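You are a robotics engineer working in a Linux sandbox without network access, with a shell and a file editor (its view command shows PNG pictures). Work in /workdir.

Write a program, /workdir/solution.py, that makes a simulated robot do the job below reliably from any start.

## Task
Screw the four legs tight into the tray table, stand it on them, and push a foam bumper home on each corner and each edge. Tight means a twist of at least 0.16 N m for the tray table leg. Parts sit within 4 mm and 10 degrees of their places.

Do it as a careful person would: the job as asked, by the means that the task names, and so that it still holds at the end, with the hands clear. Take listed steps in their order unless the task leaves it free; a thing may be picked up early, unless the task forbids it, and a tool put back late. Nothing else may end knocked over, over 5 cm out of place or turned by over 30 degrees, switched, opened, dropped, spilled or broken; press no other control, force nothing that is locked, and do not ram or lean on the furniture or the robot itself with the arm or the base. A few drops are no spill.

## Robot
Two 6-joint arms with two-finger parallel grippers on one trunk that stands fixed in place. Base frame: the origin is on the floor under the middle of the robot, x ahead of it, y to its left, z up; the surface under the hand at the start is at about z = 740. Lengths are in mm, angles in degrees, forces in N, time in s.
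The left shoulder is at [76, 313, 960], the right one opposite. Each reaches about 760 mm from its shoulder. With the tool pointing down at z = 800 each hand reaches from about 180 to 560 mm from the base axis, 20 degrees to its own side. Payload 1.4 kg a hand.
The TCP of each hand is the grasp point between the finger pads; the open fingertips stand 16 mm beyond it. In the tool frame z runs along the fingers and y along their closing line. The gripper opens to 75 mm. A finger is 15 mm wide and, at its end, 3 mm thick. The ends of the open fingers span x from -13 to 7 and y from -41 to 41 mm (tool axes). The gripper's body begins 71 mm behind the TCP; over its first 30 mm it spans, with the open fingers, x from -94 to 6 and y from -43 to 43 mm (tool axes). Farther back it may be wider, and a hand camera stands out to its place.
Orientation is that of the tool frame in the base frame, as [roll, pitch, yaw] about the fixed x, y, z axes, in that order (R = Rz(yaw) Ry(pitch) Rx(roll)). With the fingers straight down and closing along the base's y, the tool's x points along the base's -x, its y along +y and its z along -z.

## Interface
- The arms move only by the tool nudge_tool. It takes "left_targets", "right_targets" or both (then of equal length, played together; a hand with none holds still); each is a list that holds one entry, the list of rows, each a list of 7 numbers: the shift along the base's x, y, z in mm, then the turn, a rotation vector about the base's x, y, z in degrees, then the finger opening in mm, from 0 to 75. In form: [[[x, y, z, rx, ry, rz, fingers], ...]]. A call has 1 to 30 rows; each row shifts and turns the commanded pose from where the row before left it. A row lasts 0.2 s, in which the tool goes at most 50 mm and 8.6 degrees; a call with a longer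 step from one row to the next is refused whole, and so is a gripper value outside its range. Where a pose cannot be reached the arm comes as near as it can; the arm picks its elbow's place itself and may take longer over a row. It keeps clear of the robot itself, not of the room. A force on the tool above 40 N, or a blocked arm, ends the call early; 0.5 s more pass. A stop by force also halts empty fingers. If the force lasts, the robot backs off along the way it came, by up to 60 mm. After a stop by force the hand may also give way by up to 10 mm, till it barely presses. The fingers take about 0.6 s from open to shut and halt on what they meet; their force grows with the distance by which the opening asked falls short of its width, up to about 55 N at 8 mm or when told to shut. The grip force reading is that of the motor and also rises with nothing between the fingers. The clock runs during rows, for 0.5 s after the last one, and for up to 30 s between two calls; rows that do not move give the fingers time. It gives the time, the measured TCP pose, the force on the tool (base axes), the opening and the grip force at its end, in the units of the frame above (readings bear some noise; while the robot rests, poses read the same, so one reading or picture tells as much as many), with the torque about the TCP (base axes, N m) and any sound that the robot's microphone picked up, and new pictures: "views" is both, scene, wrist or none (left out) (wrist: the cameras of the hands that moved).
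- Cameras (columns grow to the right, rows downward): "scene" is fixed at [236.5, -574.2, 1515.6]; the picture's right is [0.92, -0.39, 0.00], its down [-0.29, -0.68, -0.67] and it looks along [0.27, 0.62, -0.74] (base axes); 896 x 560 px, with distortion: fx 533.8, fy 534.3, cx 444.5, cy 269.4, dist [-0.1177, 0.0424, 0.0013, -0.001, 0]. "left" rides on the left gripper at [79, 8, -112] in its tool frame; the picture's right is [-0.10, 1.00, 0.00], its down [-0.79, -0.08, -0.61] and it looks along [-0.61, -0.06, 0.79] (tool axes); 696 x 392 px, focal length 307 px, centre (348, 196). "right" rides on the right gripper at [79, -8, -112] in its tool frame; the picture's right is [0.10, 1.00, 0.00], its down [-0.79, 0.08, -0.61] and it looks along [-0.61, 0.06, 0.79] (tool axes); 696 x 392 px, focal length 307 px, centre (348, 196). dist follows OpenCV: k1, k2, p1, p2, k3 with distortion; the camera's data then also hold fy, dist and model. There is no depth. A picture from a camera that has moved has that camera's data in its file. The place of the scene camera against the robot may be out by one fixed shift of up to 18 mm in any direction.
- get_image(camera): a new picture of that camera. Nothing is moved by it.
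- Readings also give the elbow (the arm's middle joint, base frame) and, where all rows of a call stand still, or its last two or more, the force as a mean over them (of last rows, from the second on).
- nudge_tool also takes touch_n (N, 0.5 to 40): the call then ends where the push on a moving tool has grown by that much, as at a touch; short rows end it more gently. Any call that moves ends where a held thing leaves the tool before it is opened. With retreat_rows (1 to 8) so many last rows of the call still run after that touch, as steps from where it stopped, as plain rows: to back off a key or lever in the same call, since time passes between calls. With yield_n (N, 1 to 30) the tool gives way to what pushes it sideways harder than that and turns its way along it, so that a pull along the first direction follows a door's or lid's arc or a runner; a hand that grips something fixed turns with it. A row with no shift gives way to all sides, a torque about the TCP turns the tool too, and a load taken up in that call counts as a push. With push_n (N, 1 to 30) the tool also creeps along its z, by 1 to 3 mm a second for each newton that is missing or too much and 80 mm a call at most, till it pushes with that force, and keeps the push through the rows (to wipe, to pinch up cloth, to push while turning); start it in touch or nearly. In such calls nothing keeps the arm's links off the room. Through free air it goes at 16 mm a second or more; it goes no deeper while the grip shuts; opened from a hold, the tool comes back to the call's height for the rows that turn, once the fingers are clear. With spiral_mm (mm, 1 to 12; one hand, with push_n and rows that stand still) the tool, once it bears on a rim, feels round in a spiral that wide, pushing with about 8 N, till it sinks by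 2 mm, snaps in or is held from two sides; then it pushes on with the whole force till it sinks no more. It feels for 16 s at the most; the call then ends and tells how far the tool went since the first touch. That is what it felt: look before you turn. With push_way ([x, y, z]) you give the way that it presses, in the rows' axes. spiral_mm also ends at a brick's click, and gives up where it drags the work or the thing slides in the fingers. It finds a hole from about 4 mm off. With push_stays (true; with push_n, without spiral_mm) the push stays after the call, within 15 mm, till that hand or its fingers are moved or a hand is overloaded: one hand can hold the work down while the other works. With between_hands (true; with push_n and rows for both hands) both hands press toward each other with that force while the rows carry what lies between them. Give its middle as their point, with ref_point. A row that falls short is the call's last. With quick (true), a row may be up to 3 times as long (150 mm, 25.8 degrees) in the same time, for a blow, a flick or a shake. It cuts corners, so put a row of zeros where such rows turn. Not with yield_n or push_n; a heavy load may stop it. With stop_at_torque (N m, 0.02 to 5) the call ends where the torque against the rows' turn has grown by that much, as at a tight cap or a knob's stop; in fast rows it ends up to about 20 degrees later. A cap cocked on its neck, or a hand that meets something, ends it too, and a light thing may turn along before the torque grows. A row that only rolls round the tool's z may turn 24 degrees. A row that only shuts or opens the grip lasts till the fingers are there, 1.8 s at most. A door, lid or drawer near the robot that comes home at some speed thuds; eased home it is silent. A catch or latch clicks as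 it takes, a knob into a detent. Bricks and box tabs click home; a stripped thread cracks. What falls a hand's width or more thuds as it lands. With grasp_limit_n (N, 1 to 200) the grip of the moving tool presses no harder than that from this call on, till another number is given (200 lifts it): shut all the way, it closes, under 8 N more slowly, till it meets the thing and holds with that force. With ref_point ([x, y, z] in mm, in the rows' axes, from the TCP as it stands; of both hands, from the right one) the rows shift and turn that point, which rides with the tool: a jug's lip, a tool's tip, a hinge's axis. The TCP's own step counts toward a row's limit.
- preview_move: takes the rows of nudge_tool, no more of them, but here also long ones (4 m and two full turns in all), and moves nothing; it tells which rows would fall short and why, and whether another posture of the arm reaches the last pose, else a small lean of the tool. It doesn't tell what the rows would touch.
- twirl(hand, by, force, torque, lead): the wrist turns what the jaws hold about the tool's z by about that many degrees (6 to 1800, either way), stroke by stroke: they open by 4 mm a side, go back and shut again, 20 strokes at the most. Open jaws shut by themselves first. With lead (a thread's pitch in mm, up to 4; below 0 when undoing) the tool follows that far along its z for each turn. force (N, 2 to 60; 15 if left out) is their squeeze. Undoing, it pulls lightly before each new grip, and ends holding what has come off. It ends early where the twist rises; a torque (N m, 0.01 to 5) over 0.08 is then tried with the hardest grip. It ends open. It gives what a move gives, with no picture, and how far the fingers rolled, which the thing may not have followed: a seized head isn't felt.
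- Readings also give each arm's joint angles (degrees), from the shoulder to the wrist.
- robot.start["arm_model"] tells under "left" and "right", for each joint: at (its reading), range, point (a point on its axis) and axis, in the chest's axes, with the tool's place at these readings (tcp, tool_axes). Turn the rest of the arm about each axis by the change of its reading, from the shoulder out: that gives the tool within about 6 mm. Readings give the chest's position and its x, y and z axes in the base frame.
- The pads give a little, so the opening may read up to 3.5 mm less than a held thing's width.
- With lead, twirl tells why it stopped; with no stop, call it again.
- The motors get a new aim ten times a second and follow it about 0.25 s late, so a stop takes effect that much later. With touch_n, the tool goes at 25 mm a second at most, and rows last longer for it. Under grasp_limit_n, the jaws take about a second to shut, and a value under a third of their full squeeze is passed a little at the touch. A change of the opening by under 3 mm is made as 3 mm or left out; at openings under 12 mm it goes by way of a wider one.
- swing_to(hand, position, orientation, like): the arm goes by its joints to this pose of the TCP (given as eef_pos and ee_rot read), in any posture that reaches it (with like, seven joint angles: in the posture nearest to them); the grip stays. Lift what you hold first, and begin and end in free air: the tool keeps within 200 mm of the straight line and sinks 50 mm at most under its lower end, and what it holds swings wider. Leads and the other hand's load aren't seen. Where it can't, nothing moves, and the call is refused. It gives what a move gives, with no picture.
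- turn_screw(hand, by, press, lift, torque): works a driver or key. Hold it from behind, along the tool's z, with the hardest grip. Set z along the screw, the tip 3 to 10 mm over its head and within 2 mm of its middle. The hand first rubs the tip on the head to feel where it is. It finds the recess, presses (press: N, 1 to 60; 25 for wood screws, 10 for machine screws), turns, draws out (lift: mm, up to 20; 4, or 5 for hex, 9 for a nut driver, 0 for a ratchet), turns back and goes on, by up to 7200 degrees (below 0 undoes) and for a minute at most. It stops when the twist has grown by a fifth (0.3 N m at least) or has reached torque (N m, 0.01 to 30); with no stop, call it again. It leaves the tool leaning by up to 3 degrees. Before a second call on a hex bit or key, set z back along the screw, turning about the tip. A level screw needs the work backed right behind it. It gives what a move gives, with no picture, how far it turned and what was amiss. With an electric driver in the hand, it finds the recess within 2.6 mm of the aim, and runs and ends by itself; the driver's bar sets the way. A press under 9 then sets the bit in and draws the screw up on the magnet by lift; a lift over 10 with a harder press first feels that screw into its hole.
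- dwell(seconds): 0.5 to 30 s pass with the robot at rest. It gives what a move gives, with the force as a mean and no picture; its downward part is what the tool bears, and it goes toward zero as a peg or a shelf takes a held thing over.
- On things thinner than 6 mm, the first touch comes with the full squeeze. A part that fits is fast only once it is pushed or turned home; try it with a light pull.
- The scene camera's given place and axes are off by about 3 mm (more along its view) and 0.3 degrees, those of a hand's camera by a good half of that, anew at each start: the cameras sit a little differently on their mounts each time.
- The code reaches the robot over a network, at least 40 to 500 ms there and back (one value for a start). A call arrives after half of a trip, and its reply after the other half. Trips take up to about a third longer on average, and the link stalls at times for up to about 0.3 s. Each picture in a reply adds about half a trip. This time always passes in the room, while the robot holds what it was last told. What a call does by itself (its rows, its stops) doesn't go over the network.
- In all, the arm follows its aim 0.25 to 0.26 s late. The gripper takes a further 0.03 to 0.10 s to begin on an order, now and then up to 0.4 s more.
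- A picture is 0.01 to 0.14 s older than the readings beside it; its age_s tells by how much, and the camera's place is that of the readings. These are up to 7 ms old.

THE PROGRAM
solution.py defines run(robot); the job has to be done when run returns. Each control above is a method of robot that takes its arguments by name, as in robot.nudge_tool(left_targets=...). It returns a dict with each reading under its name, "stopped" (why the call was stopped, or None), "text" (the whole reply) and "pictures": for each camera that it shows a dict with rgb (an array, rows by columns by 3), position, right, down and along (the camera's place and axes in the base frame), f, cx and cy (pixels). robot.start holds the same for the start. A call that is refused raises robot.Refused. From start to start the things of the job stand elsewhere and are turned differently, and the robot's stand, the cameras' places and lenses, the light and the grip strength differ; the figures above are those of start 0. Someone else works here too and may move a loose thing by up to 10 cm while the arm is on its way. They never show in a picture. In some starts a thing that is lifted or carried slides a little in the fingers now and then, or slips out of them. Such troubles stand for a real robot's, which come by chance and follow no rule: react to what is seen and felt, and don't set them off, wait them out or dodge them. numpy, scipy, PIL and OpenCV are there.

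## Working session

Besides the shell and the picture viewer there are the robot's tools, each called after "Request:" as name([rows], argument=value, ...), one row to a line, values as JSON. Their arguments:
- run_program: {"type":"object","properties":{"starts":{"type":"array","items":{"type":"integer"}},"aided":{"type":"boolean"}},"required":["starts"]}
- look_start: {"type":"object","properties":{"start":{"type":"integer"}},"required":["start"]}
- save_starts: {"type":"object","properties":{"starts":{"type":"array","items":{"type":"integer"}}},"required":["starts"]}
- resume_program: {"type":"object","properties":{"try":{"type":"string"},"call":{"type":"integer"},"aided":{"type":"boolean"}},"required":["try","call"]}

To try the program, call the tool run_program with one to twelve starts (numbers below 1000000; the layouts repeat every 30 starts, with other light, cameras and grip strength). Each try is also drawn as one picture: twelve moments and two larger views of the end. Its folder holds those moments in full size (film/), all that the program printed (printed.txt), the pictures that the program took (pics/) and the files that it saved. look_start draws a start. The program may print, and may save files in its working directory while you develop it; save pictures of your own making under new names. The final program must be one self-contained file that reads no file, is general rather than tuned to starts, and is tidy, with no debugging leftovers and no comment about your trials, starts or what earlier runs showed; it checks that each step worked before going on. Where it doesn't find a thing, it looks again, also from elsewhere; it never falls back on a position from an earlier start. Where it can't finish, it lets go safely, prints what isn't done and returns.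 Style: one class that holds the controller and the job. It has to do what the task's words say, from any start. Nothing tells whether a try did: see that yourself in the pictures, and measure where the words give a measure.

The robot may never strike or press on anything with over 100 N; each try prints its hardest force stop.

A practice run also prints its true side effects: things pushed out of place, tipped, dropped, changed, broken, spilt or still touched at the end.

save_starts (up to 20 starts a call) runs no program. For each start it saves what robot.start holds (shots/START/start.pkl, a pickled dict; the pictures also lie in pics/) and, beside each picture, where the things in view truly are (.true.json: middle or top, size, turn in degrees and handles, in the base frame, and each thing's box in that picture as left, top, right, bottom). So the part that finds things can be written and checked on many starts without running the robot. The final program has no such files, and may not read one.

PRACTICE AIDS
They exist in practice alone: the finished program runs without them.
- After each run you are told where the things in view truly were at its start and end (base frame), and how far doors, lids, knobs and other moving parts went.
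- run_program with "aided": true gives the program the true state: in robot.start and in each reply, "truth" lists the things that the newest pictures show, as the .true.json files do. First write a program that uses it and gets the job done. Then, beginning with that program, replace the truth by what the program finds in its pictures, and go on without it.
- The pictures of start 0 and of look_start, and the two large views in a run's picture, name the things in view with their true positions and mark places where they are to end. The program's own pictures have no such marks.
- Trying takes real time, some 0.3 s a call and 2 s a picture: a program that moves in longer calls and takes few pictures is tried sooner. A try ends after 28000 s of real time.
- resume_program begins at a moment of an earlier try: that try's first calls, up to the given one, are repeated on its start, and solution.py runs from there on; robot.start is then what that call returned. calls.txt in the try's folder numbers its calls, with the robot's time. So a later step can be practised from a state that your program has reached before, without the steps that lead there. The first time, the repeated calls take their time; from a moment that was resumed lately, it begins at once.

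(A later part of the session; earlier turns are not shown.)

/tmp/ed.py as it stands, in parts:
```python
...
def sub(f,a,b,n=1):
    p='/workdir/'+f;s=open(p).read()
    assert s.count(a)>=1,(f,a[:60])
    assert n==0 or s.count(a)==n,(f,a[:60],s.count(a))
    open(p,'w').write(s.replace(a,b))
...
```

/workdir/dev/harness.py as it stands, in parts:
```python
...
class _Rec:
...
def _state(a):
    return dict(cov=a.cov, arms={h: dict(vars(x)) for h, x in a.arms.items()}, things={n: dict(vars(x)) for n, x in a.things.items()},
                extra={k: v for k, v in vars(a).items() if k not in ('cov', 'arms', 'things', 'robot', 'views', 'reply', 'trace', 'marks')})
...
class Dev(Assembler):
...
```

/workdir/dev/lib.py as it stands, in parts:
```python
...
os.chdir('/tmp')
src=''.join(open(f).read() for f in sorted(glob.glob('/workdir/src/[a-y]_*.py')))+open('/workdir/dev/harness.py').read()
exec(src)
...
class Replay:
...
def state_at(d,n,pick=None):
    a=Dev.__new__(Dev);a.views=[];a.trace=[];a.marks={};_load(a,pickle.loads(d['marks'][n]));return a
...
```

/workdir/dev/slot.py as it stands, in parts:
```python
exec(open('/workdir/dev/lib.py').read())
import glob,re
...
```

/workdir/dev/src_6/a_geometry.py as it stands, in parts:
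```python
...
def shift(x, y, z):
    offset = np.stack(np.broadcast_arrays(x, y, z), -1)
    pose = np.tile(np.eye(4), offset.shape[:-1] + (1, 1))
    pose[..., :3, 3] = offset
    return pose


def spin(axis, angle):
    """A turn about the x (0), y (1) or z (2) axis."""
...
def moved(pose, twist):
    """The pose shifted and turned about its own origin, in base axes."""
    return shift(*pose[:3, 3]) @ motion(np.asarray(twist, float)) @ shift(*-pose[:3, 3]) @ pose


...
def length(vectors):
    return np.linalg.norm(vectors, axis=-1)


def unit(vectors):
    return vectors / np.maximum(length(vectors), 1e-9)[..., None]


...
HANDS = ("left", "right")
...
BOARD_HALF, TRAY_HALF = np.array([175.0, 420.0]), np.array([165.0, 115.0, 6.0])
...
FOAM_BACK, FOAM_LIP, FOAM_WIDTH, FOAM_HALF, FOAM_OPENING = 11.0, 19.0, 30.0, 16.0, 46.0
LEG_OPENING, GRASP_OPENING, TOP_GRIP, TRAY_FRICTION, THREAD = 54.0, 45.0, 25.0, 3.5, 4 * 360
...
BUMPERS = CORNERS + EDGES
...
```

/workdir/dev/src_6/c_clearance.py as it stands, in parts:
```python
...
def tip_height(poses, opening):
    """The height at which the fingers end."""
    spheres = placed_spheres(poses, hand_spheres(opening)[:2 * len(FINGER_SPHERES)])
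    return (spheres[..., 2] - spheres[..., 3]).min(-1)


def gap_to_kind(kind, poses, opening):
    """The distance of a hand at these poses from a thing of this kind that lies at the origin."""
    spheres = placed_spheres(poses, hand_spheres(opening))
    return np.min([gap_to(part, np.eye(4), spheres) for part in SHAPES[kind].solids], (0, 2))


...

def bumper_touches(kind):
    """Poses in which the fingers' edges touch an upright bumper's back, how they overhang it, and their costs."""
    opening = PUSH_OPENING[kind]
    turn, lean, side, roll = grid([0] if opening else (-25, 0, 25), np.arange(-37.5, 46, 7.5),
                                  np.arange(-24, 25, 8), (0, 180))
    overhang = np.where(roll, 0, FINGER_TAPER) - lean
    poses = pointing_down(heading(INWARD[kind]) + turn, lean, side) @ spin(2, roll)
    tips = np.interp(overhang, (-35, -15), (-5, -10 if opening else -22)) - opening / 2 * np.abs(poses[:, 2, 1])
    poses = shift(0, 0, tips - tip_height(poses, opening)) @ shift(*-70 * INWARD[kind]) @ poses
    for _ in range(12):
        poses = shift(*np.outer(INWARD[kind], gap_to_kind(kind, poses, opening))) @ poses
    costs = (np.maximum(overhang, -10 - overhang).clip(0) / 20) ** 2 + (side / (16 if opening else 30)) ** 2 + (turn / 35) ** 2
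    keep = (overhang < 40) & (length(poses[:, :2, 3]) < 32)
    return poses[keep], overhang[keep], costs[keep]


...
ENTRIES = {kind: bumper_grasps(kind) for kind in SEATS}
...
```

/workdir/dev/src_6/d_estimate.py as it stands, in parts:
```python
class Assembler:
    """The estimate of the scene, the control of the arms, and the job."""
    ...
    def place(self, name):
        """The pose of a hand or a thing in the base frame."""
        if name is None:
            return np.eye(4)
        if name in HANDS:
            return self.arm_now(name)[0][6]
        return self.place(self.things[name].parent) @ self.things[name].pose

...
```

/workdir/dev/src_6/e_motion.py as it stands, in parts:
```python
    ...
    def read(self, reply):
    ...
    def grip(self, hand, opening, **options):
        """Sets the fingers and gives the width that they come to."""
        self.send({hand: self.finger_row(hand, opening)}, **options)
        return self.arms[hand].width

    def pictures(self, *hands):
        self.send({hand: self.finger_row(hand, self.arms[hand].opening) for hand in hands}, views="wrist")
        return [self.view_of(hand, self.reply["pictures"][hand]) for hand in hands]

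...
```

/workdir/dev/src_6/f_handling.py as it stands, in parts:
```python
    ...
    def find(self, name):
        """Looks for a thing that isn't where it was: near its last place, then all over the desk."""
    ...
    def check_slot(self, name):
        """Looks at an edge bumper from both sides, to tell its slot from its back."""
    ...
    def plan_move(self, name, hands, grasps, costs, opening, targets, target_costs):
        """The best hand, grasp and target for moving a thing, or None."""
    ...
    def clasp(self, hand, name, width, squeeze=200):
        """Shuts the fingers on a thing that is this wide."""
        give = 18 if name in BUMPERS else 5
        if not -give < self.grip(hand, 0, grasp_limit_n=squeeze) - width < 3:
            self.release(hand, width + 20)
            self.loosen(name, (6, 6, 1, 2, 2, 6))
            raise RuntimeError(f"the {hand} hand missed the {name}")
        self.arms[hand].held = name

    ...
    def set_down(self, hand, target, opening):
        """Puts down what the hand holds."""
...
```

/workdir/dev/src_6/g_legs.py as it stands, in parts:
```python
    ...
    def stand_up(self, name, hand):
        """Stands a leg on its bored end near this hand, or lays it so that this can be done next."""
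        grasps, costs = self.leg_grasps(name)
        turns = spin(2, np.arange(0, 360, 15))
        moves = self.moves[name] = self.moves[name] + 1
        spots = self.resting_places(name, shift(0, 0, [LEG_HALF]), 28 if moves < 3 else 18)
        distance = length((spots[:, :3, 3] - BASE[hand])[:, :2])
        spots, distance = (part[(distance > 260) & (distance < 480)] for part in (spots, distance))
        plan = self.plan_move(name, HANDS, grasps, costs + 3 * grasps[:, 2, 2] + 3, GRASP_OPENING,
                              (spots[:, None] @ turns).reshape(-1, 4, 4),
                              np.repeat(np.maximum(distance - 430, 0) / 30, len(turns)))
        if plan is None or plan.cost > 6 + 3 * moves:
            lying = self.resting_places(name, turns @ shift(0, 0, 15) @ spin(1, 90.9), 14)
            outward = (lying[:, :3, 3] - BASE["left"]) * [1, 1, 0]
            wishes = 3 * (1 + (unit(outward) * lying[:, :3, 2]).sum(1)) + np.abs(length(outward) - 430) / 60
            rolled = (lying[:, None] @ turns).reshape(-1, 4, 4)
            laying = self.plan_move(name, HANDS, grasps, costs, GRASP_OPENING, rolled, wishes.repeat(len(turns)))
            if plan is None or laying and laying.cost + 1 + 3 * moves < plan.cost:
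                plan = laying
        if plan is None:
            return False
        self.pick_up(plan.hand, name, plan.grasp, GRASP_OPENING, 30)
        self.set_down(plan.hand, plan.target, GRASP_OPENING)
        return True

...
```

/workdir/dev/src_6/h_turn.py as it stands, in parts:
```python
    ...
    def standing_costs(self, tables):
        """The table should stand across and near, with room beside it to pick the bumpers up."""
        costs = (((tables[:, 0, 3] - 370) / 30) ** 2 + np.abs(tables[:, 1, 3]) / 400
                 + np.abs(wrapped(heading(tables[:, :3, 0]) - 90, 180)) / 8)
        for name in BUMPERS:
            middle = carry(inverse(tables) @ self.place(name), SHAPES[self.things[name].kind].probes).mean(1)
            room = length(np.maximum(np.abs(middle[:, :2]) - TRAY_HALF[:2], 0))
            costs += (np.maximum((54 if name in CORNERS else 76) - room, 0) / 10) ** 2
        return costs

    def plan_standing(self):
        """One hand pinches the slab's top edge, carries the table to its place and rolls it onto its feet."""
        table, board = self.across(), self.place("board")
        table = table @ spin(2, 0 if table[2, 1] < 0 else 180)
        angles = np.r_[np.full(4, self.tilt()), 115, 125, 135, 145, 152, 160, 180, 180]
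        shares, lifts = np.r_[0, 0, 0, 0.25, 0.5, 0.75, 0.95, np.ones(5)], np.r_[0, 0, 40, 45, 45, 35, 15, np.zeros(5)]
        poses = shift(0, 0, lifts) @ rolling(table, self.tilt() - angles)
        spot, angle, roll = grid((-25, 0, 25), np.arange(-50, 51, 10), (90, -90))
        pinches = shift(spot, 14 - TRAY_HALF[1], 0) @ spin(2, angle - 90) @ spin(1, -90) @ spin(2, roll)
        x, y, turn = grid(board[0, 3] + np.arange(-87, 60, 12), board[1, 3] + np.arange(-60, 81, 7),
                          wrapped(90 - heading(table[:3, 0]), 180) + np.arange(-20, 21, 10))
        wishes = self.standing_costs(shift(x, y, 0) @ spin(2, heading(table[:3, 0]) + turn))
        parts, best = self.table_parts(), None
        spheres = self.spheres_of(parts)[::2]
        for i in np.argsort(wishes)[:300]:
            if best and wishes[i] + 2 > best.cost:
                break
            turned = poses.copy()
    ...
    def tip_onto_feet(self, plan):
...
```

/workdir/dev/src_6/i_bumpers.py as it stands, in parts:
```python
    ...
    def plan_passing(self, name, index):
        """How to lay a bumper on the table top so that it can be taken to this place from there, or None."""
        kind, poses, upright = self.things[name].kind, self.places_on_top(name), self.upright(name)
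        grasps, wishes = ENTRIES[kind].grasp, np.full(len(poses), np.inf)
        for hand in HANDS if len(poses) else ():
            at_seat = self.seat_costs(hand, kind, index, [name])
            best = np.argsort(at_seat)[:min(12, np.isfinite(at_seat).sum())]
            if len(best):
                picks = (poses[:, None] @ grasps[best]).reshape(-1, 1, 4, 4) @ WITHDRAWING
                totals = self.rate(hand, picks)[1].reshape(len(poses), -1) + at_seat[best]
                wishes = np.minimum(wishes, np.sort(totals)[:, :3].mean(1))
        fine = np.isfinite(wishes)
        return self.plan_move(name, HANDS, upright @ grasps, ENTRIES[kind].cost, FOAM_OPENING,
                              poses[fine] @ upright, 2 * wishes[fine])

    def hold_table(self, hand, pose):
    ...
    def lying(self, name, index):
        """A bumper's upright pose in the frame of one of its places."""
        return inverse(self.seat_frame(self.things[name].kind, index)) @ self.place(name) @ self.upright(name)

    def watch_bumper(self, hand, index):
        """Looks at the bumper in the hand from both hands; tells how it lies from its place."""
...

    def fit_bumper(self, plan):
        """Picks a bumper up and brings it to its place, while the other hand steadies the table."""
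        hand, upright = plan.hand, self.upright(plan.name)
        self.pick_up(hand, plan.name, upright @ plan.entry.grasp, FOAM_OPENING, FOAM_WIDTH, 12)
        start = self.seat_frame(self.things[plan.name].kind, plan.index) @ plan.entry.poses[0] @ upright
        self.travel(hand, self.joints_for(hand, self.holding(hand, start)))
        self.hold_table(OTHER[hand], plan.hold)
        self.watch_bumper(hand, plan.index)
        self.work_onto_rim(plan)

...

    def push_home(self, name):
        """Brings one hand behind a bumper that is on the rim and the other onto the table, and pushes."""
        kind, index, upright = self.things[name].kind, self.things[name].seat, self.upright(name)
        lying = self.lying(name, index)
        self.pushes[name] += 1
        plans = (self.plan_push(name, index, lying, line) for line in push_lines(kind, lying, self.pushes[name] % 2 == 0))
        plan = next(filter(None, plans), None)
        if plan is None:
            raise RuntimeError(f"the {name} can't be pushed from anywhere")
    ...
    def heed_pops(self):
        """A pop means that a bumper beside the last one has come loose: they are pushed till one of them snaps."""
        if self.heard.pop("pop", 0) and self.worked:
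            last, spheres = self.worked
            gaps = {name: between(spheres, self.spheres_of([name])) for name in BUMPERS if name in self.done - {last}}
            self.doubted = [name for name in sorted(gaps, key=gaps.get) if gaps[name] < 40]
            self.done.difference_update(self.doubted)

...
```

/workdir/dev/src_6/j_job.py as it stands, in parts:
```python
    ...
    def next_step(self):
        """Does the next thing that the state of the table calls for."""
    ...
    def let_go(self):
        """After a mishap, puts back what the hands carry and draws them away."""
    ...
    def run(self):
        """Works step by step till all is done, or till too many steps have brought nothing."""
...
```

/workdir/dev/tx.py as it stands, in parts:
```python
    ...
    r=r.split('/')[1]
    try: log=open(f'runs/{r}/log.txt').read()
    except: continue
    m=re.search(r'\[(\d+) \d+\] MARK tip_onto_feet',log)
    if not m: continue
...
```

```bash
cd /workdir; sed -i "s#glob.glob('/workdir/src/\[a-y\]_\*.py')#glob.glob('/workdir/'+os.environ.get('SRC','src')+'/[a-y]_*.py')#" dev/lib.py; head -4 dev/lib.py; diff -r src dev/src_6 && echo same; cat > dev/mkw.py <<'EOF'
"""replays runs and saves what watch_bumper had to go on"""
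exec(open('/workdir/dev/lib.py').read())
import re
os.makedirs('/workdir/dev/wb',exist_ok=True)
for r in sys.argv[1:]:
    log=open(f'runs/{r}/log.txt').read()
    m=re.findall(r'\[(\d+) \d+\] MARK tip_onto_feet',log)
    if not m: continue
    rep=Replay(r); d=rep.d
    marks=[(int(n),t.strip()) for n,t in re.findall(r'\[(\d+) \d+\] MARK (push_home .*|tip_onto_feet.*|fit_bumper.*|set_down.*|find.*|check_slot.*|let_go.*)',log)]
    out=[]
    for (n0,t0),(n1,t1) in zip(marks,marks[1:]):
        if not (t1.startswith('fit_bumper') and t0.startswith('push_home')): continue
        rep.i=n0; _REC=_Rec(rep,n0); a=state_at(d,n0); a.robot=_REC; a.reply=d['calls'][n0-1]; seq=[]
        def wb(hand,index):
            pre=_pickle.dumps(_state(a)); k=len(a.views); r_=Assembler.watch_bumper(a,hand,index); name=a.arms[hand].held
            seq.append(dict(n=_REC.n,pre=pre,post=_pickle.dumps(_state(a)),hand=hand,index=index,name=name,truth=a.reply.get('truth'),files={h:p['file'] for h,p in d['calls'][_REC.n-1]['pictures'].items()}))
            return r_
        a.watch_bumper=wb
        try:
            a.push_home(t0[10:]); a.heed_pops(); a.next_step()
        except BaseException as e: print(r,n1,'ended',repr(e)[:80])
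        print(r,n1,[s['n'] for s in seq],flush=True); out.append(seq)
    pickle.dump(out,open(f'/workdir/dev/wb/{r}.pkl','wb'))
EOF
export OMP_NUM_THREADS=1 OPENBLAS_NUM_THREADS=1 SRC=dev/src_6; nohup python3 dev/mkw.py 063_start{2,18,21,8,14,5} > /tmp/mk0.txt 2>&1 &
nohup python3 dev/mkw.py 063_start{11,15,23,6,20} > /tmp/mk1.txt 2>&1 &
sleep 60; cat /tmp/mk0.txt /tmp/mk1.txt; sed -n 1,200p src/e_motion.py
```

```text
import sys,pickle,json,time,glob,os
os.chdir('/tmp')
src=''.join(open(f).read() for f in sorted(glob.glob('/workdir/'+os.environ.get('SRC','src')+'/[a-y]_*.py')))+open('/workdir/dev/harness.py').read()
exec(src)
same
063_start2 352 [364, 367, 370, 372]
063_start2 456 [469, 472, 475]
063_start2 586 [597, 600, 603]
063_start18 326 [337, 340, 343, 345]
063_start18 441 [451, 454, 457]
063_start18 529 [540, 543, 547]
063_start21 414 [427, 430, 433]
063_start21 530 [540, 543, 546, 548, 552, 555, 557]
063_start21 590 [600, 603, 606]
063_start8 307 [317, 320, 323]
063_start8 406 [419, 422, 425]
063_start8 484 [496, 499, 502]
063_start11 336 [348, 351, 354]
063_start11 456 [469, 472, 475]
063_start11 595 [605, 608, 612]
063_start15 321 [333, 336, 339]
063_start15 421 [433, 436, 439]
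063_start15 509 [519, 522, 525]
063_start23 392 [405, 408, 411]
063_start23 501 [512, 515, 518]
063_start23 577 [587, 590, 593]
063_start6 446 [457, 460, 463]
063_start6 498 [511, 514, 517]
063_start6 547 [558, 561, 564]
    # ------------------------------------------------------------------------------------ moving

    def read(self, reply):
        self.heard.update(sound for sound in ("snap", "pop") if sound in reply["text"].partition("heard:")[2])
        for hand, arm in self.arms.items():
            joints, finer = from_readings(hand, reply[hand + "_joint angles"]), solve(hand, read_pose(reply, hand))
            joints = finer if np.abs(finer - joints).max() < 0.4 else joints
            arm.width = reply[hand + "_grip_width"]
            if np.abs(joints - arm.joints).max() + np.abs(arm.command - joints - arm.lag).max() > 0.02:
                self.set_joints(hand, joints, arm.command - joints)

    def take_over(self, hand):
        """Commands the arm to where it is: a stop, or many rows, leave its command unknown."""
        arm = self.arms[hand]
        arm.command = arm.aim = np.clip(arm.joints, LOWEST, HIGHEST)
        arm.load, arm.way, arm.lag, arm.placed = np.zeros(6), np.zeros(6), np.zeros(6), None
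        arm.rows = 0
        pose = tool(hand, arm.command)
        angles = Rotation.from_matrix(pose[:3, :3]).as_euler("xyz", degrees=True)
        try:
            self.read(self.robot.swing_to(hand=hand, position=pose[:3, 3].tolist(),
                                          orientation=angles.tolist(),
                                          like=to_readings(hand, arm.command)))
        except self.robot.Refused:
            pass

    def friction(self, hand, joints):
        """How far each joint's command has to lead for it to move."""
        return self.arms[hand].friction + LOADED_FRICTION * np.abs(own_weight(chain(hand, joints)))

    def rows_for(self, tracks, hold, stretch=1):
        """Turns tracks of aims and loads into rows that make up for friction and the slow wrist."""
        commands = {}
        for hand, track in tracks.items():
            arm = self.arms[hand]
            track = np.concatenate([track, track[-1:].repeat(hold, 0)])
            steps = np.diff(track, axis=0)[:, :6]
            lead = np.concatenate([(steps[:-1] + steps[1:]) / 2, np.zeros((1, 6))]) * LEAD_ROWS
            commands[hand] = [arm.command]
            for point, step, ahead, friction in zip(track[1:], steps, lead, self.friction(hand, track[1:, :6])):
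                arm.way = np.where(np.abs(step) > 0.01, np.sign(step), arm.way)
                commands[hand].append(np.clip(
                    point[:6] + point[6:] + ahead + arm.bias + arm.way * friction, LOWEST, HIGHEST))
            arm.rows += len(steps)
            arm.aim, arm.load, arm.command = track[-1, :6], track[-1, 6:], commands[hand][-1]
        for _ in range(6):
            poses = {hand: tool(hand, np.array(joints)) for hand, joints in commands.items()}
            rows = {hand: difference(pose[1:], pose[:-1]) for hand, pose in poses.items()}
            too_long = np.any([(length(row[:, :3]) > 49 * stretch) | (length(row[:, 3:]) > 8.5 * stretch)
                               for row in rows.values()], 0)
            if not too_long.any():
                break
            for joints in commands.values():
                for i in np.flatnonzero(too_long)[::-1]:
                    joints.insert(i + 1, (joints[i] + joints[i + 1]) / 2)
        return {hand: np.c_[row, np.full(len(row), self.arms[hand].opening)] for hand, row in rows.items()}

    def send(self, rows, **options):
        """Plays rows, and tells why they were cut short if they were; both arms are then taken over."""
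        count = len(next(iter(rows.values())))
        for first in range(0, count, 30):
            targets = {hand + "_targets": [row[first:first + 30].tolist()] for hand, row in rows.items()}
            self.reply = self.robot.nudge_tool(**targets, **options)
            self.read(self.reply)
            trouble = self.reply["stopped"] or "out of reach" * ("out of reach" in self.reply["text"])
            if not trouble and first + 30 >= count and any(self.is_astray(hand) for hand in rows):
                trouble = "the arm didn't follow"
            if trouble:
                for hand in HANDS if self.reply["stopped"] else rows:
                    self.take_over(hand)
                return trouble
        return None

    def is_astray(self, hand):
        arm = self.arms[hand]
        return not arm.load.any() and np.abs(arm.aim - arm.joints).max() > 12

    def drive(self, paths, pace=1.0, hold=1, loads=None, fingers=(None, None), at_once=False,
              least=1e-3, may_stop=False, **options):
        """Moves arms together through joint angles.

        Loads are command offsets that make forces; fingers are openings for before and after;
        least is the least number of rows for each step.  At once means in one call: an arm that
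        ends a call under a heavy load counts as blocked.  A move that may stop tells why it did.
        """
        points = {}
        for hand, path in paths.items():
            arm, path = self.arms[hand], np.reshape(path, (-1, 6))
            load = np.broadcast_to(0 if loads is None else loads[hand], path.shape)
            start = np.r_[arm.joints if loads is None else arm.aim, arm.load]
            points[hand] = np.vstack([start, np.c_[path, load]])
            arm.opening = arm.opening if fingers[0] is None else float(fingers[0])
        rows_needed = least
        for hand, track in points.items():
            poses = tool(hand, track[:, :6] + track[:, 6:])
            steps = difference(poses[1:], poses[:-1])
            rows_needed = np.maximum(rows_needed, np.max(
                [length(steps[:, :3]) / 38, length(steps[:, 3:]) / 6.5,
                 np.abs(np.diff(track, axis=0)).max(1) / 7], 0) / pace)
        clock = np.r_[0, np.cumsum(rows_needed)]
        if at_once:
            clock *= min(1, 22.9 / clock[-1])
        parts, is_quick = int(np.ceil(clock[-1] / 23)), bool(pace > 1.1)
        before = {hand: self.arms[hand].joints for hand in paths}
        for part in range(parts):
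            count = int(np.ceil(clock[-1] / parts * 1.1 + min(clock[-1], 1.5) - 0.3)) or 1
            speeds = np.minimum(np.minimum(np.arange(count) + 1, count - np.arange(count)), 2.5)
            times = (part + np.r_[0, np.cumsum(speeds)] / speeds.sum()) * clock[-1] / parts
            tracks = {hand: np.transpose([np.interp(times, clock, column) for column in track.T])
                      for hand, track in points.items()}
            rows = self.rows_for(tracks, hold if part == parts - 1 else 0, 3 if is_quick else 1)
            for hand in paths:
                if part == 0 and fingers[0] is not None:
                    rows[hand] = np.vstack([self.finger_row(hand, fingers[0]), rows[hand]])
                if part == parts - 1 and fingers[1] is not None:
                    rows[hand] = np.vstack([rows[hand], self.finger_row(hand, fingers[1])])
            stopped = self.send(rows, **options, **({"quick": True} if is_quick else {}))
            if stopped and may_stop:
                return stopped
            if stopped:
                raise RuntimeError(f"a move was stopped: {stopped}")
        if loads is None and hold >= 2 and fingers[1] is None:
            for hand in paths:
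                self.learn_friction(hand, before[hand])
        return None

    def learn_friction(self, hand, before):
        arm = self.arms[hand]
        miss = (arm.aim - arm.joints) * (np.abs(arm.aim - before) > 1)
        if np.abs(miss).max() < 1.6:
            arm.lessons += 1
            miss *= max(1 / (arm.lessons + 5), 0.05)
            arm.bias = np.clip(arm.bias + miss, -0.8, 0.8)
            arm.friction = np.clip(arm.friction + miss * arm.way, 0.4 * IDLE_FRICTION, 2 * IDLE_FRICTION)

    def settle(self, hand, pose, tolerances, tries=3):
        """Corrects the tool till it is within these tolerances of a pose; gives the share that it misses by."""
        arm = self.arms[hand]
        for attempt in range(tries + 1):
            miss = np.abs(difference(pose, self.place(hand)) / tolerances).max()
            if miss < 1 or attempt == tries:
                return miss
            step = self.joints_for(hand, pose, arm.lag) - arm.joints
            worth_it = np.abs(step) > np.array([0.2, 0.1, 0.1, 0.3, 0.3, 0.5])
            start = np.where(worth_it, arm.joints, arm.aim)
            trim = np.where(step * arm.way > 0, arm.load + arm.aim - start, arm.load * ~worth_it)
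            self.send(self.rows_for({hand: np.c_[[start, start + worth_it * step], [trim, trim]]}, 2))

    def glide(self, hand, poses, pace=0.4, hold=2, **options):
        """Moves the tool straight to a pose, or through several."""
        if poses.ndim == 2:
            poses = straight(self.place(hand), poses, 4)
        return self.drive({hand: self.joint_path(hand, poses)}, pace, hold, **options)

    def within_reach(self, hand, poses):
        """The poses, leaned about the fingers as far as it takes to keep the elbow and the wrist off their stops."""
        leans = np.arange(0, 20.0)[:, None]
        outward = shift(*poses[:, :3, 3].T) @ spin(2, heading(poses[:, :3, 3] - BASE[hand]))
        options = outward @ spin(1, -leans) @ inverse(outward) @ poses
        joints = solve(hand, inverse(self.footing(hand)) @ options)
        excess = np.maximum(STRETCHED - joints[..., 2], 0) + np.maximum(joints[..., 3] - CROOKED, 0)
        return options[np.argmin(excess + leans / 4, 0), np.arange(len(poses))]

    def joint_path(self, hand, poses, loads=0.0):
        """The readings along a way, with the backlash that each joint's direction brings."""
        arm, poses = self.arms[hand], self.within_reach(hand, poses)
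        steps = np.diff(self.joints_for(hand, np.concatenate([[self.place(hand)], poses])), axis=0)
        ways = np.where(np.abs(steps) > 0.02, np.sign(steps), arm.way)
        return self.joints_for(hand, poses, ways * FRICTION + loads)

    def exert(self, moves, pace=0.4, hold=1, **options):
        """Moves tools together; moves gives each hand's poses, and the forces and moments to exert there."""
        paths, loads = {}, {}
        for hand, (poses, forces, *moments) in moves.items():
            frames = chain(hand, self.joints_for(hand, self.within_reach(hand, poses)))
            twisting = sum((joint_axes(frames) * moment[..., None, :]).sum(-1) for moment in moments)
            loads[hand] = (torques(frames, frames[:, 6, :3, 3], forces) + twisting) / STIFFNESS
            paths[hand] = self.joint_path(hand, poses, loads[hand])
        return self.drive(paths, pace, hold, loads, **options)

    def relax(self, *hands):
        """Takes the strain out of arms that press on something."""
        for hand in hands:
            self.arms[hand].way = np.zeros(6)
        self.drive({hand: self.arms[hand].joints for hand in hands})

    def finger_row(self, hand, opening):
        self.arms[hand].opening = float(opening)
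        return np.array([[0] * 6 + [opening]], float)

    def grip(self, hand, opening, **options):
        """Sets the fingers and gives the width that they come to."""
        self.send({hand: self.finger_row(hand, opening)}, **options)
        return self.arms[hand].width

    def pictures(self, *hands):
        self.send({hand: self.finger_row(hand, self.arms[hand].opening) for hand in hands}, views="wrist")
        return [self.view_of(hand, self.reply["pictures"][hand]) for hand in hands]

    def look(self, hand):
```

```bash
cd /workdir; grep -n "MARK \(push_home\|fit_bumper\|set_down\)" runs/063_start2/log.txt | head -20; cat /tmp/mk0.txt /tmp/mk1.txt | wc -l; pgrep -f mkw
```

```text
82:[38 126] MARK set_down left
112:[83 265] MARK set_down left
153:[132 393] MARK set_down right
185:[175 520] MARK set_down left
216:[219 656] MARK set_down left
225:[231 689] MARK set_down left
233:[243 712] MARK set_down left
310:[320 928] MARK fit_bumper 
327:[338 972] MARK push_home corner bumper 2
333:[344 987] MARK push_home corner bumper 2
343:[352 1006] MARK fit_bumper 
365:[374 1064] MARK push_home corner bumper 3
379:[389 1095] MARK set_down left
381:[394 1110] MARK fit_bumper 
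398:[412 1155] MARK push_home corner bumper 1
410:[425 1188] MARK set_down left
412:[430 1202] MARK fit_bumper 
429:[449 1249] MARK push_home corner bumper 4
438:[456 1266] MARK fit_bumper 
456:[477 1326] MARK push_home long bumper 1
28
19227
```

```bash
cd /workdir; pkill -f mkw; cat > dev/mkw.py <<'EOF'
"""replays runs and saves what watch_bumper had to go on"""
exec(open('/workdir/dev/lib.py').read())
import re
os.makedirs('/workdir/dev/wb',exist_ok=True)
for r in sys.argv[1:]:
    log=open(f'runs/{r}/log.txt').read()
    m=re.findall(r'\[(\d+) \d+\] MARK tip_onto_feet',log)
    if not m: continue
    rep=Replay(r); d=rep.d; n0=int(m[-1]); out=[]
    rep.i=n0; _REC=_Rec(rep,n0); a=state_at(d,n0); a.robot=_REC; a.reply=d['calls'][n0-1]
    def wb(hand,index):
        pre=_pickle.dumps(_state(a)); r_=Assembler.watch_bumper(a,hand,index); name=a.arms[hand].held
        out[-1].append(dict(n=_REC.n,pre=pre,post=_pickle.dumps(_state(a)),hand=hand,index=index,name=name,truth=a.reply.get('truth'),files={h:p['file'] for h,p in d['calls'][_REC.n-1]['pictures'].items()}))
        return r_
    def fb(plan): out.append([]); return Dev.fit_bumper(a,plan)
    a.watch_bumper=wb; a.fit_bumper=fb; a.survey=lambda:None
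    try: a.run()
    except BaseException as e: print(r,'ended',repr(e)[:80])
    print(r,[[s['n'] for s in seq] for seq in out],flush=True)
    pickle.dump(out,open(f'/workdir/dev/wb/{r}.pkl','wb'))
EOF
export OMP_NUM_THREADS=1 OPENBLAS_NUM_THREADS=1 SRC=dev/src_6; nohup python3 dev/mkw.py 063_start{2,18,21,8,14,5} > /tmp/mk0.txt 2>&1 &
nohup python3 dev/mkw.py 063_start{11,15,23,6,20} > /tmp/mk1.txt 2>&1 &
sed -n 200,345p src/e_motion.py
```

```text
    def look(self, hand):
        """Takes a picture and tells how well it bears out each thing."""
        return self.absorb(self.pictures(hand)[0])

    # ---------------------------------------------------------------------------------- planning

    def riders(self, name):
        """All things that move with this hand or thing."""
        return [rider for child, thing in self.things.items() if thing.parent == name
                for rider in [child] + self.riders(child)]

    def spheres_of(self, names, frame=None):
        """The spheres that cover these things, in the frame of a hand, a thing or the base."""
        return np.concatenate([np.zeros((0, 4))] + [
            placed_spheres(inverse(self.place(frame)) @ self.place(name),
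                           SHAPES[self.things[name].kind].spheres) for name in names])

    def spheres_now(self, hand):
        return arm_spheres(self.arm_now(hand)[0], self.arms[hand].width)

    def gap_from(self, names, spheres):
        """The least distance of each set of spheres from these things."""
        flat, gaps = spheres.reshape(-1, 4), [np.full(spheres.shape[:-1], 99.0)]
        low, high = (flat[:, :3] - flat[:, 3:]).min(0), (flat[:, :3] + flat[:, 3:]).max(0)
        for name in names:
            pose = self.place(name)
            for part in SHAPES[self.things[name].kind].solids:
                middle = (pose @ part.frame)[:3, 3]
                if length(middle - np.clip(middle, low, high)) < length(part.half) + 40:
                    gaps.append(gap_to(part, pose, spheres))
        return np.min(gaps, (0, -1))

    def floor(self, spheres):
        """The height of the board where a sphere is over it or next to it, and else that of the desk."""
        board = np.abs(spheres[..., :2] - self.place("board")[:2, 3])
        return np.where((board < BOARD_HALF + 3 + spheres[..., 3:]).all(-1), BOARD_TOP, DESK)

    def clearance(self, spheres, ignore=(), floor=True):
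        """The least distance of each set of spheres from the things, the desk and the robot's stand."""
        gaps = [gap_to(part, np.eye(4), spheres) for part in ROBOT_SOLIDS]
        if floor:
            gaps.append(spheres[..., 2] - spheres[..., 3] - self.floor(spheres))
        if self.things["tray"].lost:
            top = self.spheres_of(self.table_parts())[:, 2].max() + 15
            gaps.append(gap_to(solid((-280, 280), (-280, 280), (0, top), True),
                               shift(*self.place("tray")[:2, 3], 0), spheres))
        names = [name for name in self.things if name not in ignore]
        return np.minimum(np.min(gaps, (0, -1)), self.gap_from(names, spheres))

    def spheres_at(self, hand, joints, opening):
        spheres = arm_spheres(self.frames(hand, joints), opening)
        spheres[..., 3] += np.clip(spheres[..., 3] - 6, 0, 4)
        return spheres

    def spheres_taken(self, hand):
        """The room that an arm takes up, and where the robot itself believes it to be."""
        arm = self.arms[hand]
        return np.concatenate([self.spheres_now(hand)[SPARSE], arm_spheres(chain(hand, arm.command), arm.width)[SPARSE]])

    def arm_clearance(self, hand, joints, opening, ignore=(), other=True):
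        """The clearance of an arm at these readings; what it holds isn't counted."""
        spheres = self.spheres_at(hand, joints, opening)
        gaps = np.minimum(self.clearance(spheres, list(ignore) + self.riders(hand)), gap_to_self(hand, joints) + 10)
        if other:
            gaps = np.minimum(gaps, between(spheres[..., SPARSE, :], self.spheres_taken(OTHER[hand])) - ARM_GAP + 10)
        return gaps

    def way_clearance(self, hand, joints):
        """The clearance of an arm and of what it holds, at each of these readings."""
        arm, riders = self.arms[hand], self.riders(hand)
        gaps = self.arm_clearance(hand, joints, max(arm.width, arm.opening))
        if riders:
            spheres = placed_spheres(self.frames(hand, joints)[..., 6, :, :], self.spheres_of(riders, hand))
            gaps = np.minimum(gaps, self.clearance(spheres, riders))
            gaps = np.minimum(gaps, between(spheres, self.spheres_now(OTHER[hand])[SPARSE]) - 15)
        return gaps

    def route(self, hand, goal):
        """A path of joint angles to the goal that keeps clear of everything, or None."""
        start = self.arms[hand].joints
        ends = np.array([start, goal])
        end_gaps, poses = self.way_clearance(hand, ends), self.frames(hand, ends)[:, 6]

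        def raised(end, height, back=0):
            shares = np.array([1, 0.75, 0.5])
            options = self.joints_for(hand, shift(0, 0, height * shares) @ poses[end] @ shift(0, 0, -back * shares))
            fine = slack(options) > -25
            return np.clip(options[np.argmax(fine)], LOWEST + 2, HIGHEST - 2) if fine.any() else ends[end]

        detours = [[]] + [[raised(0, first), raised(1, second)] for first, second in
                          ((40, 40), (100, 40), (40, 100), (100, 100), (170, 170))]
        for count in range(120):
            lifts = self.random.uniform(-20, (140, 70), (2, 2)).clip(0)
            middle = (start + goal) / 2 + self.random.normal([0, -20, -10, 0, 0, 0], [15, 15, 15, 15, 15, 30])
            detours.append([raised(0, *lifts[0]), *[np.clip(middle, LOWEST + 5, HIGHEST - 5)] * (count % 2),
                            raised(1, *lifts[1])])
        best, least = None, -8
        for detour in detours:
            path = subdivided(np.array([start, *detour, goal]), 2.5)
            run = np.r_[0, np.cumsum(length(np.diff(tool(hand, path)[:, :3, 3], axis=0)))]
            needed = np.minimum(22, np.minimum(end_gaps[0] - 2 + run / 6, end_gaps[1] - 2 + (run[-1] - run) / 6))
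            spare = (self.way_clearance(hand, path) - needed).min()
            if spare > least:
                best, least = path[1:], spare
            if spare >= 0:
                break
        return best

    def travel(self, hand, goal, hold=1, room=90):
        """Takes an arm to these joint angles, moving the other one out of the way if need be."""
        other = OTHER[hand]
        may_move = not self.arms[other].held
        if self.arms[hand].rows > 150:
            self.take_over(hand)
        if may_move and between(self.spheres_at(hand, goal, 50), self.spheres_now(other)) < room:
            self.park(other)
        path = self.route(hand, goal)
        if path is None and may_move:
            self.park(other)
        self.follow(hand, self.way_out(hand, goal) if path is None else path, hold)

    def way_out(self, hand, goal):
        """A route to the goal; a hand that is hemmed in first backs off."""
        path = self.route(hand, goal)
        if path is None and self.way_clearance(hand, self.arms[hand].joints) < 22:
            self.back_off(hand)
            path = self.route(hand, goal)
        if path is None:
            raise RuntimeError(f"the {hand} arm has no free way")
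        return path

    def follow(self, hand, path, hold):
        """Goes along a route, the slower the nearer it comes to something."""
        joints = np.vstack([self.arms[hand].joints, path])
        steps = length(np.diff(self.spheres_at(hand, joints, 0)[:, [0, 34, 46], :3], axis=0)).max(1)
        gaps = ndimage.minimum_filter1d(self.way_clearance(hand, joints), 3)[1:]
        pace = 1.0 if self.arms[hand].held else 1.4
        self.drive({hand: path}, pace, hold, least=pace * steps / np.interp(gaps, (3, 12, 22), (12, 25, 80)) + 1e-3)

    def is_parked(self, hand):
        return np.abs(self.arms[hand].joints - PARKED * MIRROR[hand]).max() < 6

    def park(self, hand):
        if not self.is_parked(hand):
            self.follow(hand, self.way_out(hand, PARKED * MIRROR[hand]), 0)
```

```bash
cd /workdir; cat > /tmp/e1.py <<'EOF'
exec(open('/workdir/dev/ed.py').read())
sub('src/h_turn.py',"152, 160, 180, 180]","152, 160, 179, 179]")
sub('src/h_turn.py',"(((tables[:, 0, 3] - 370) / 30) ** 2","(((tables[:, 0, 3] - 387) / 20) ** 2")
sub('src/h_turn.py',"np.arange(-87, 60, 12), board[1, 3]","np.arange(-87, 60, 8), board[1, 3]")
sub('src/g_legs.py','''        """Stands a leg on its bored end near this hand, or lays it so that this can be done next."""
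''','''        """Stands a leg on its bored end near this hand, or lays it so that this can be done next.

        Spots from which it could fall or roll off the desk's near edge are shunned.
        """
''')
sub('src/g_legs.py','''        plan = self.plan_move(name, HANDS, grasps, costs + 3 * grasps[:, 2, 2] + 3, GRASP_OPENING,
                              (spots[:, None] @ turns).reshape(-1, 4, 4),
                              np.repeat(np.maximum(distance - 430, 0) / 30, len(turns)))
''','''        wishes = np.maximum(distance - 430, 0) / 30 + np.maximum(DESK_EDGE + 150 - spots[:, 0, 3], 0) / 50
        plan = self.plan_move(name, HANDS, grasps, costs + 3 * grasps[:, 2, 2] + 3, GRASP_OPENING,
                              (spots[:, None] @ turns).reshape(-1, 4, 4), wishes.repeat(len(turns)))
''')
sub('src/g_legs.py','''            wishes = 3 * (1 + (unit(outward) * lying[:, :3, 2]).sum(1)) + np.abs(length(outward) - 430) / 60
''','''            runway = (lying[:, 0, 3] - DESK_EDGE) / np.maximum(np.abs(lying[:, 1, 2]), 0.1)
            wishes = (3 * (1 + (unit(outward) * lying[:, :3, 2]).sum(1)) + np.abs(length(outward) - 430) / 60
                      + np.maximum(260 - runway, 0) / 30)
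''')
sub('src/c_clearance.py','''def bumper_touches(kind):''','''def leaning_grasps(kind):
    """Grasps on an upright bumper, also such as lean away from something beside it, and their costs."""
    angles = np.repeat([0, -16, 16, -28, 28], len(ENTRIES[kind].grasp))
    grasps = np.array([moved(grasp, np.r_[0, 0, 0, angle * np.cross(grasp[:3, 1], Z)])
                       for angle, grasp in zip(angles, np.tile(ENTRIES[kind].grasp, (5, 1, 1)))])
    grasps = grasps @ shift(0, 0, np.minimum(tip_height(grasps, FOAM_OPENING) + 12, 0) / -grasps[:, 2, 2])
    keep = gap_to_kind(kind, grasps, FOAM_OPENING) > 1
    return grasps[keep], (np.tile(ENTRIES[kind].cost, 5) + np.abs(angles) / 2)[keep]


def bumper_touches(kind):''')
sub('src/i_bumpers.py','''        fine = np.isfinite(wishes)
        return self.plan_move(name, HANDS, upright @ grasps, ENTRIES[kind].cost, FOAM_OPENING,
                              poses[fine] @ upright, 2 * wishes[fine])
''','''        fine, (grasps, costs) = np.isfinite(wishes), leaning_grasps(kind)
        return self.plan_move(name, HANDS, upright @ grasps, costs, FOAM_OPENING, poses[fine] @ upright,
                              2 * wishes[fine])
''')
sub('src/f_handling.py','''        give = 18 if name in BUMPERS else 5
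        if not -give < self.grip(hand, 0, grasp_limit_n=squeeze) - width < 3:
''','''        less, more = (18, 12) if name in BUMPERS else (5, 3)
        if not width - less < self.grip(hand, 0, grasp_limit_n=squeeze) < width + more:
''')
EOF
python3 /tmp/e1.py; grep -n "DESK\b.*=" src/a_geometry.py; cat /tmp/mk0.txt /tmp/mk1.txt; grep -il "desk\|table" shots/*/pics/*.true.json 2>/dev/null | head -2; cat start0/pics/000_scene.json | head -c 600; ls shots | head -40
```

```text
206:DESK, BOARD_TOP = 740.0, 746.0
063_start2 ended PicklingError("Can't pickle <function <lambda> at 0x7f2c81005620>: attribute loo
063_start2 []
063_start18 ended PicklingError("Can't pickle <function <lambda> at 0x7f2c83c07100>: attribute loo
063_start18 []
063_start21 ended PicklingError("Can't pickle <function <lambda> at 0x7f2c97e937e0>: attribute loo
063_start21 []
063_start8 ended PicklingError("Can't pickle <function <lambda> at 0x7f2c83c071a0>: attribute loo
063_start8 []
063_start14 ended PicklingError("Can't pickle <function <lambda> at 0x7f2c97dd6840>: attribute loo
063_start14 []
063_start5 ended PicklingError("Can't pickle <function <lambda> at 0x7f2c97e937e0>: attribute loo
063_start5 []
063_start11 ended PicklingError("Can't pickle <function <lambda> at 0x7fd0983e16c0>: attribute loo
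063_start11 []
063_start15 ended PicklingError("Can't pickle <function <lambda> at 0x7fd09ac5b100>: attribute loo
063_start15 []
063_start23 ended PicklingError("Can't pickle <function <lambda> at 0x7fd0aef937e0>: attribute loo
063_start23 []
063_start6 ended PicklingError("Can't pickle <function <lambda> at 0x7fd09ac5b1a0>: attribute loo
063_start6 []
063_start20 ended PicklingError("Can't pickle <function <lambda> at 0x7fd0aeed6840>: attribute loo
063_start20 []
shots/0/pics/000_left.true.json
shots/0/pics/000_right.true.json
{"position": [236.5, -574.2, 1515.6], "right": [0.919, -0.3941, 0.0], "down": [-0.2913, -0.6793, -0.6736], "along": [0.2655, 0.6191, -0.7391], "f": 533.8, "cx": 444.5, "cy": 269.4, "fy": 534.3, "dist": [-0.1177, 0.0424, 0.0013, -0.001, 0], "model": "radial", "age_s": 0.076}0
1
10
11
12
13
14
15
16
17
18
19
2
20
21
22
23
24
25
26
27
28
29
3
4
5
6
7
8
9
```

```bash
cd /workdir; python3 - <<'EOF'
s=open('dev/mkw.py').read()
s=s.replace("    a.watch_bumper=wb; a.fit_bumper=fb; a.survey=lambda:None\n","    a.__class__=type('W',(Dev,),dict(watch_bumper=lambda s,*x:wb(*x),fit_bumper=lambda s,p:fb(p),survey=lambda s:None))\n")
open('dev/mkw.py','w').write(s)
EOF
export OMP_NUM_THREADS=1 OPENBLAS_NUM_THREADS=1 SRC=dev/src_6; nohup python3 dev/mkw.py 063_start{2,18,21,8,14,5} > /tmp/mk0.txt 2>&1 &
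nohup python3 dev/mkw.py 063_start{11,15,23,6,20} > /tmp/mk1.txt 2>&1 &
sed -n 200,222p src/a_geometry.py; ls shots/16/pics shots/15/pics
```

```text
    """Fingers down with the camera behind them as seen along yaw, leaned by two angles."""
    return spin(2, yaw) @ spin(1, 180 - np.asarray(lean, float)) @ spin(0, side)


# --------------------------------------------------------------------------------------- things

DESK, BOARD_TOP = 740.0, 746.0
PLAIN, BLUE, FOAM, WOOD, LEG_WOOD, DARK, HIDDEN = range(7)
EDGE_BIAS = np.array([0, 1.0, 0.3, -0.15, 0.2, 0.2, 0])
BOARD_HALF, TRAY_HALF = np.array([175.0, 420.0]), np.array([165.0, 115.0, 6.0])
STUDS = np.array([[117, 67, 7.0], [-117, 67, 7], [-117, -67, 7], [117, -67, 7]])
LEG_RADIUS, FOOT_RADIUS, LEG_HALF, STUD_LENGTH, PLATE_RADIUS = 16.0, 14.0, 65.0, 15.0, 20.7
FOAM_BACK, FOAM_LIP, FOAM_WIDTH, FOAM_HALF, FOAM_OPENING = 11.0, 19.0, 30.0, 16.0, 46.0
LEG_OPENING, GRASP_OPENING, TOP_GRIP, TRAY_FRICTION, THREAD = 54.0, 45.0, 25.0, 3.5, 4 * 360
TABLE_WEIGHT, TABLE_CENTRE, ON_EDGE, PIVOT_FRICTION = 8.0, np.array([[0, 0, 23.0]]), 104.5, 160.0
TABLE_HEIGHT = BOARD_TOP + 137.3
TABLE_SECTION = np.array([[0, side * y, z] for side in (-1, 1) for y, z in ((115, -6), (115, 6), (81, 137.0))])


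def block(xs, ys, zs):
    return np.stack(grid(xs, ys, zs), -1)


shots/15/pics:
000_left.json
000_left.png
000_left.true.json
000_right.json
000_right.png
000_right.true.json
000_scene.json
000_scene.png
000_scene.true.json

shots/16/pics:
000_left.json
000_left.png
000_left.true.json
000_right.json
000_right.png
000_right.true.json
000_scene.json
000_scene.png
000_scene.true.json
```

View /workdir/shots/16/pics/000_scene.png

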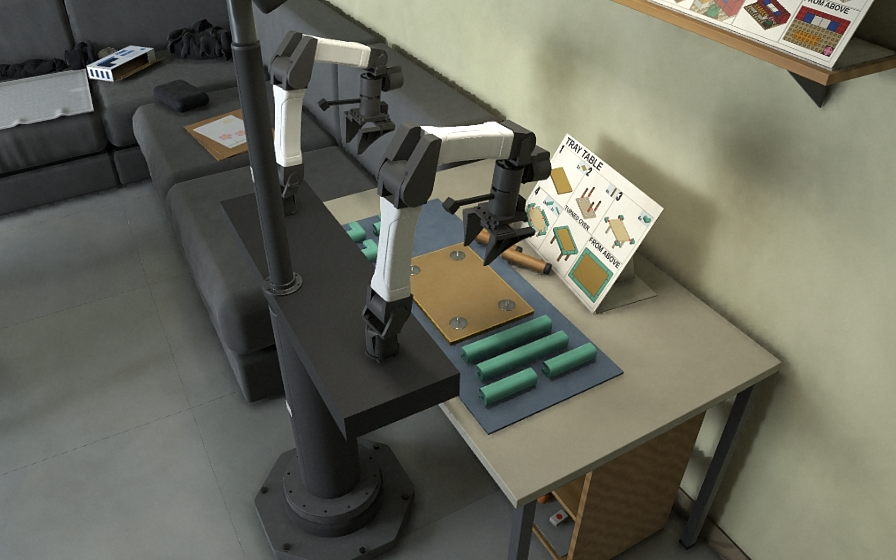

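View /workdir/shots/15/pics/000_scene.png

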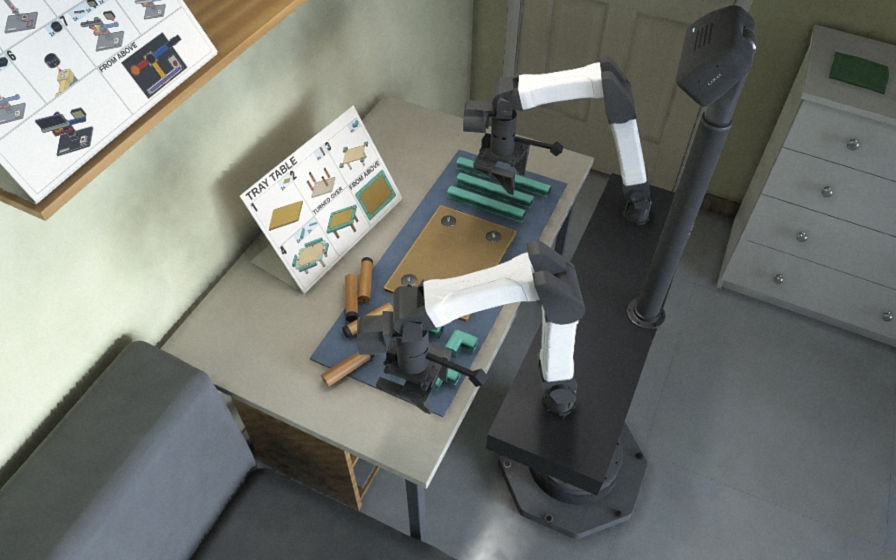

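```bash
cd /workdir; cat > /tmp/e2.py <<'EOF'
exec(open('/workdir/dev/ed.py').read())
sub('src/g_legs.py',"np.maximum(DESK_EDGE + 150 - spots[:, 0, 3], 0) / 50","np.maximum(brink + 150 - spots[:, 0, 3], 0) / 50")
sub('src/g_legs.py',"(lying[:, 0, 3] - DESK_EDGE) /","(lying[:, 0, 3] - brink) /")
sub('src/g_legs.py',"        turns = spin(2, np.arange(0, 360, 15))\n        moves","        turns, brink = spin(2, np.arange(0, 360, 15)), self.place(\"board\")[0, 3] - BOARD_HALF[0]\n        moves")
sub('src/g_legs.py',"fall or roll off the desk's near edge are","fall or roll over the near edge are")
EOF
python3 /tmp/e2.py; cat /tmp/mk0.txt /tmp/mk1.txt; cat dev/simall.sh; cat dev/m_all.py; cat dev/ov.py
```

```text
#!/bin/bash
# simall.sh states... : mock of the whole job, short report
cd /workdir; mkdir -p /tmp/sim
printf '%s\n' "$@" | xargs -P 2 -I{} sh -c 'OMP_NUM_THREADS=1 OPENBLAS_NUM_THREADS=1 timeout 280 python3 dev/sim.py ${M:-m_all} {} -v > /tmp/sim/{}.txt 2>&1'
for s in "$@"; do f=/tmp/sim/$s.txt
echo "$(tail -1 $f | cut -c1-80) | rake $(grep -c 'MARK rake' $f) drag $(grep -c 'MARK drag' $f) picks $(grep -c 'MARK pick_up' $f) | $(grep -E '^(Not done|The table)' $f | cut -c1-70) $(grep MISHAP $f | cut -c8-70 | sort | uniq -c | tr '\n' ' ')"
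done
def main(a):
    if RESUME: a.survey = lambda: None
    a.run()
"""ov.py RUN n1 n2 ... [s=scale] [c=x0,y0,x1,y1] [k=columns]"""
exec(open('/workdir/dev/lib.py').read())
r=sys.argv[1];d=with_pics(r,run_of(r));opt=dict(x.split('=') for x in sys.argv[2:] if '=' in x);ims=[];sc=int(opt.get('s',1))
for n in [int(x) for x in sys.argv[2:] if '=' not in x]:
    for m,h,st in {(m,h):(m,h,st) for m,h,st in d["trace"]}.values():
        if m!=n: continue
        st=pickle.loads(st);st['cov']=None;a=Dev.__new__(Dev);_load(a,st);p=[c for c in d['calls'] if c['n']==n][0]['pictures'][h];p['rgb']=rgb_of(p)
        im=overlay(a,a.view_of(h,p),p['rgb'],sc) if 'raw' not in opt else cv2.resize(p['rgb'][...,::-1],None,fx=sc,fy=sc,interpolation=cv2.INTER_CUBIC)
        if 'c' in opt: x0,y0,x1,y1=[int(v)*sc for v in opt['c'].split(',')];im=im[y0:y1,x0:x1].copy()
        cv2.putText(im,f'{n}{h[0]}',(5,20),0,.7,(255,255,255),2);ims.append(im)
k=int(opt.get('k',2));ims+=[0*ims[0]]*(-len(ims)%k)
cv2.imwrite('pics/o.png',np.vstack([np.hstack(ims[i:i+k]) for i in range(0,len(ims),k)]))
```

```bash
cd /workdir; sleep 200; cat /tmp/mk0.txt /tmp/mk1.txt
```

```text
next_step: a move was stopped: out of reach
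next_step: the long bumper 1 has come off the rim
next_step: no bumper can be brought to its place
next_step: no bumper can be brought to its place
next_step: no bumper can be brought to its place
next_step: no bumper can be brought to its place
next_step: no bumper can be brought to its place
Not done: the long bumper 1 isn't pushed home
063_start2 [[330, 333, 336], [364, 367, 370, 372], [404, 407, 410], [441, 444, 447], [469, 472, 475], [529, 532, 535], [597, 600, 603], [645, 648, 651]]
The table is assembled.
063_start18 [[310, 313, 316], [337, 340, 343, 345], [377, 380, 383], [417, 420, 423], [451, 454, 457], [507, 510, 513, 516], [540, 543, 547], [590, 593, 596]]
The table is assembled.
063_start11 [[321, 324, 327], [348, 351, 354], [391, 394, 397], [436, 439, 442], [469, 472, 475], [558, 561, 564], [605, 608, 612], [662, 665, 668]]
The table is assembled.
063_start15 [[302, 305, 308], [333, 336, 339], [368, 371, 374], [405, 408, 411], [433, 436, 439], [485, 488, 491], [519, 522, 525], [575, 578, 582]]
```

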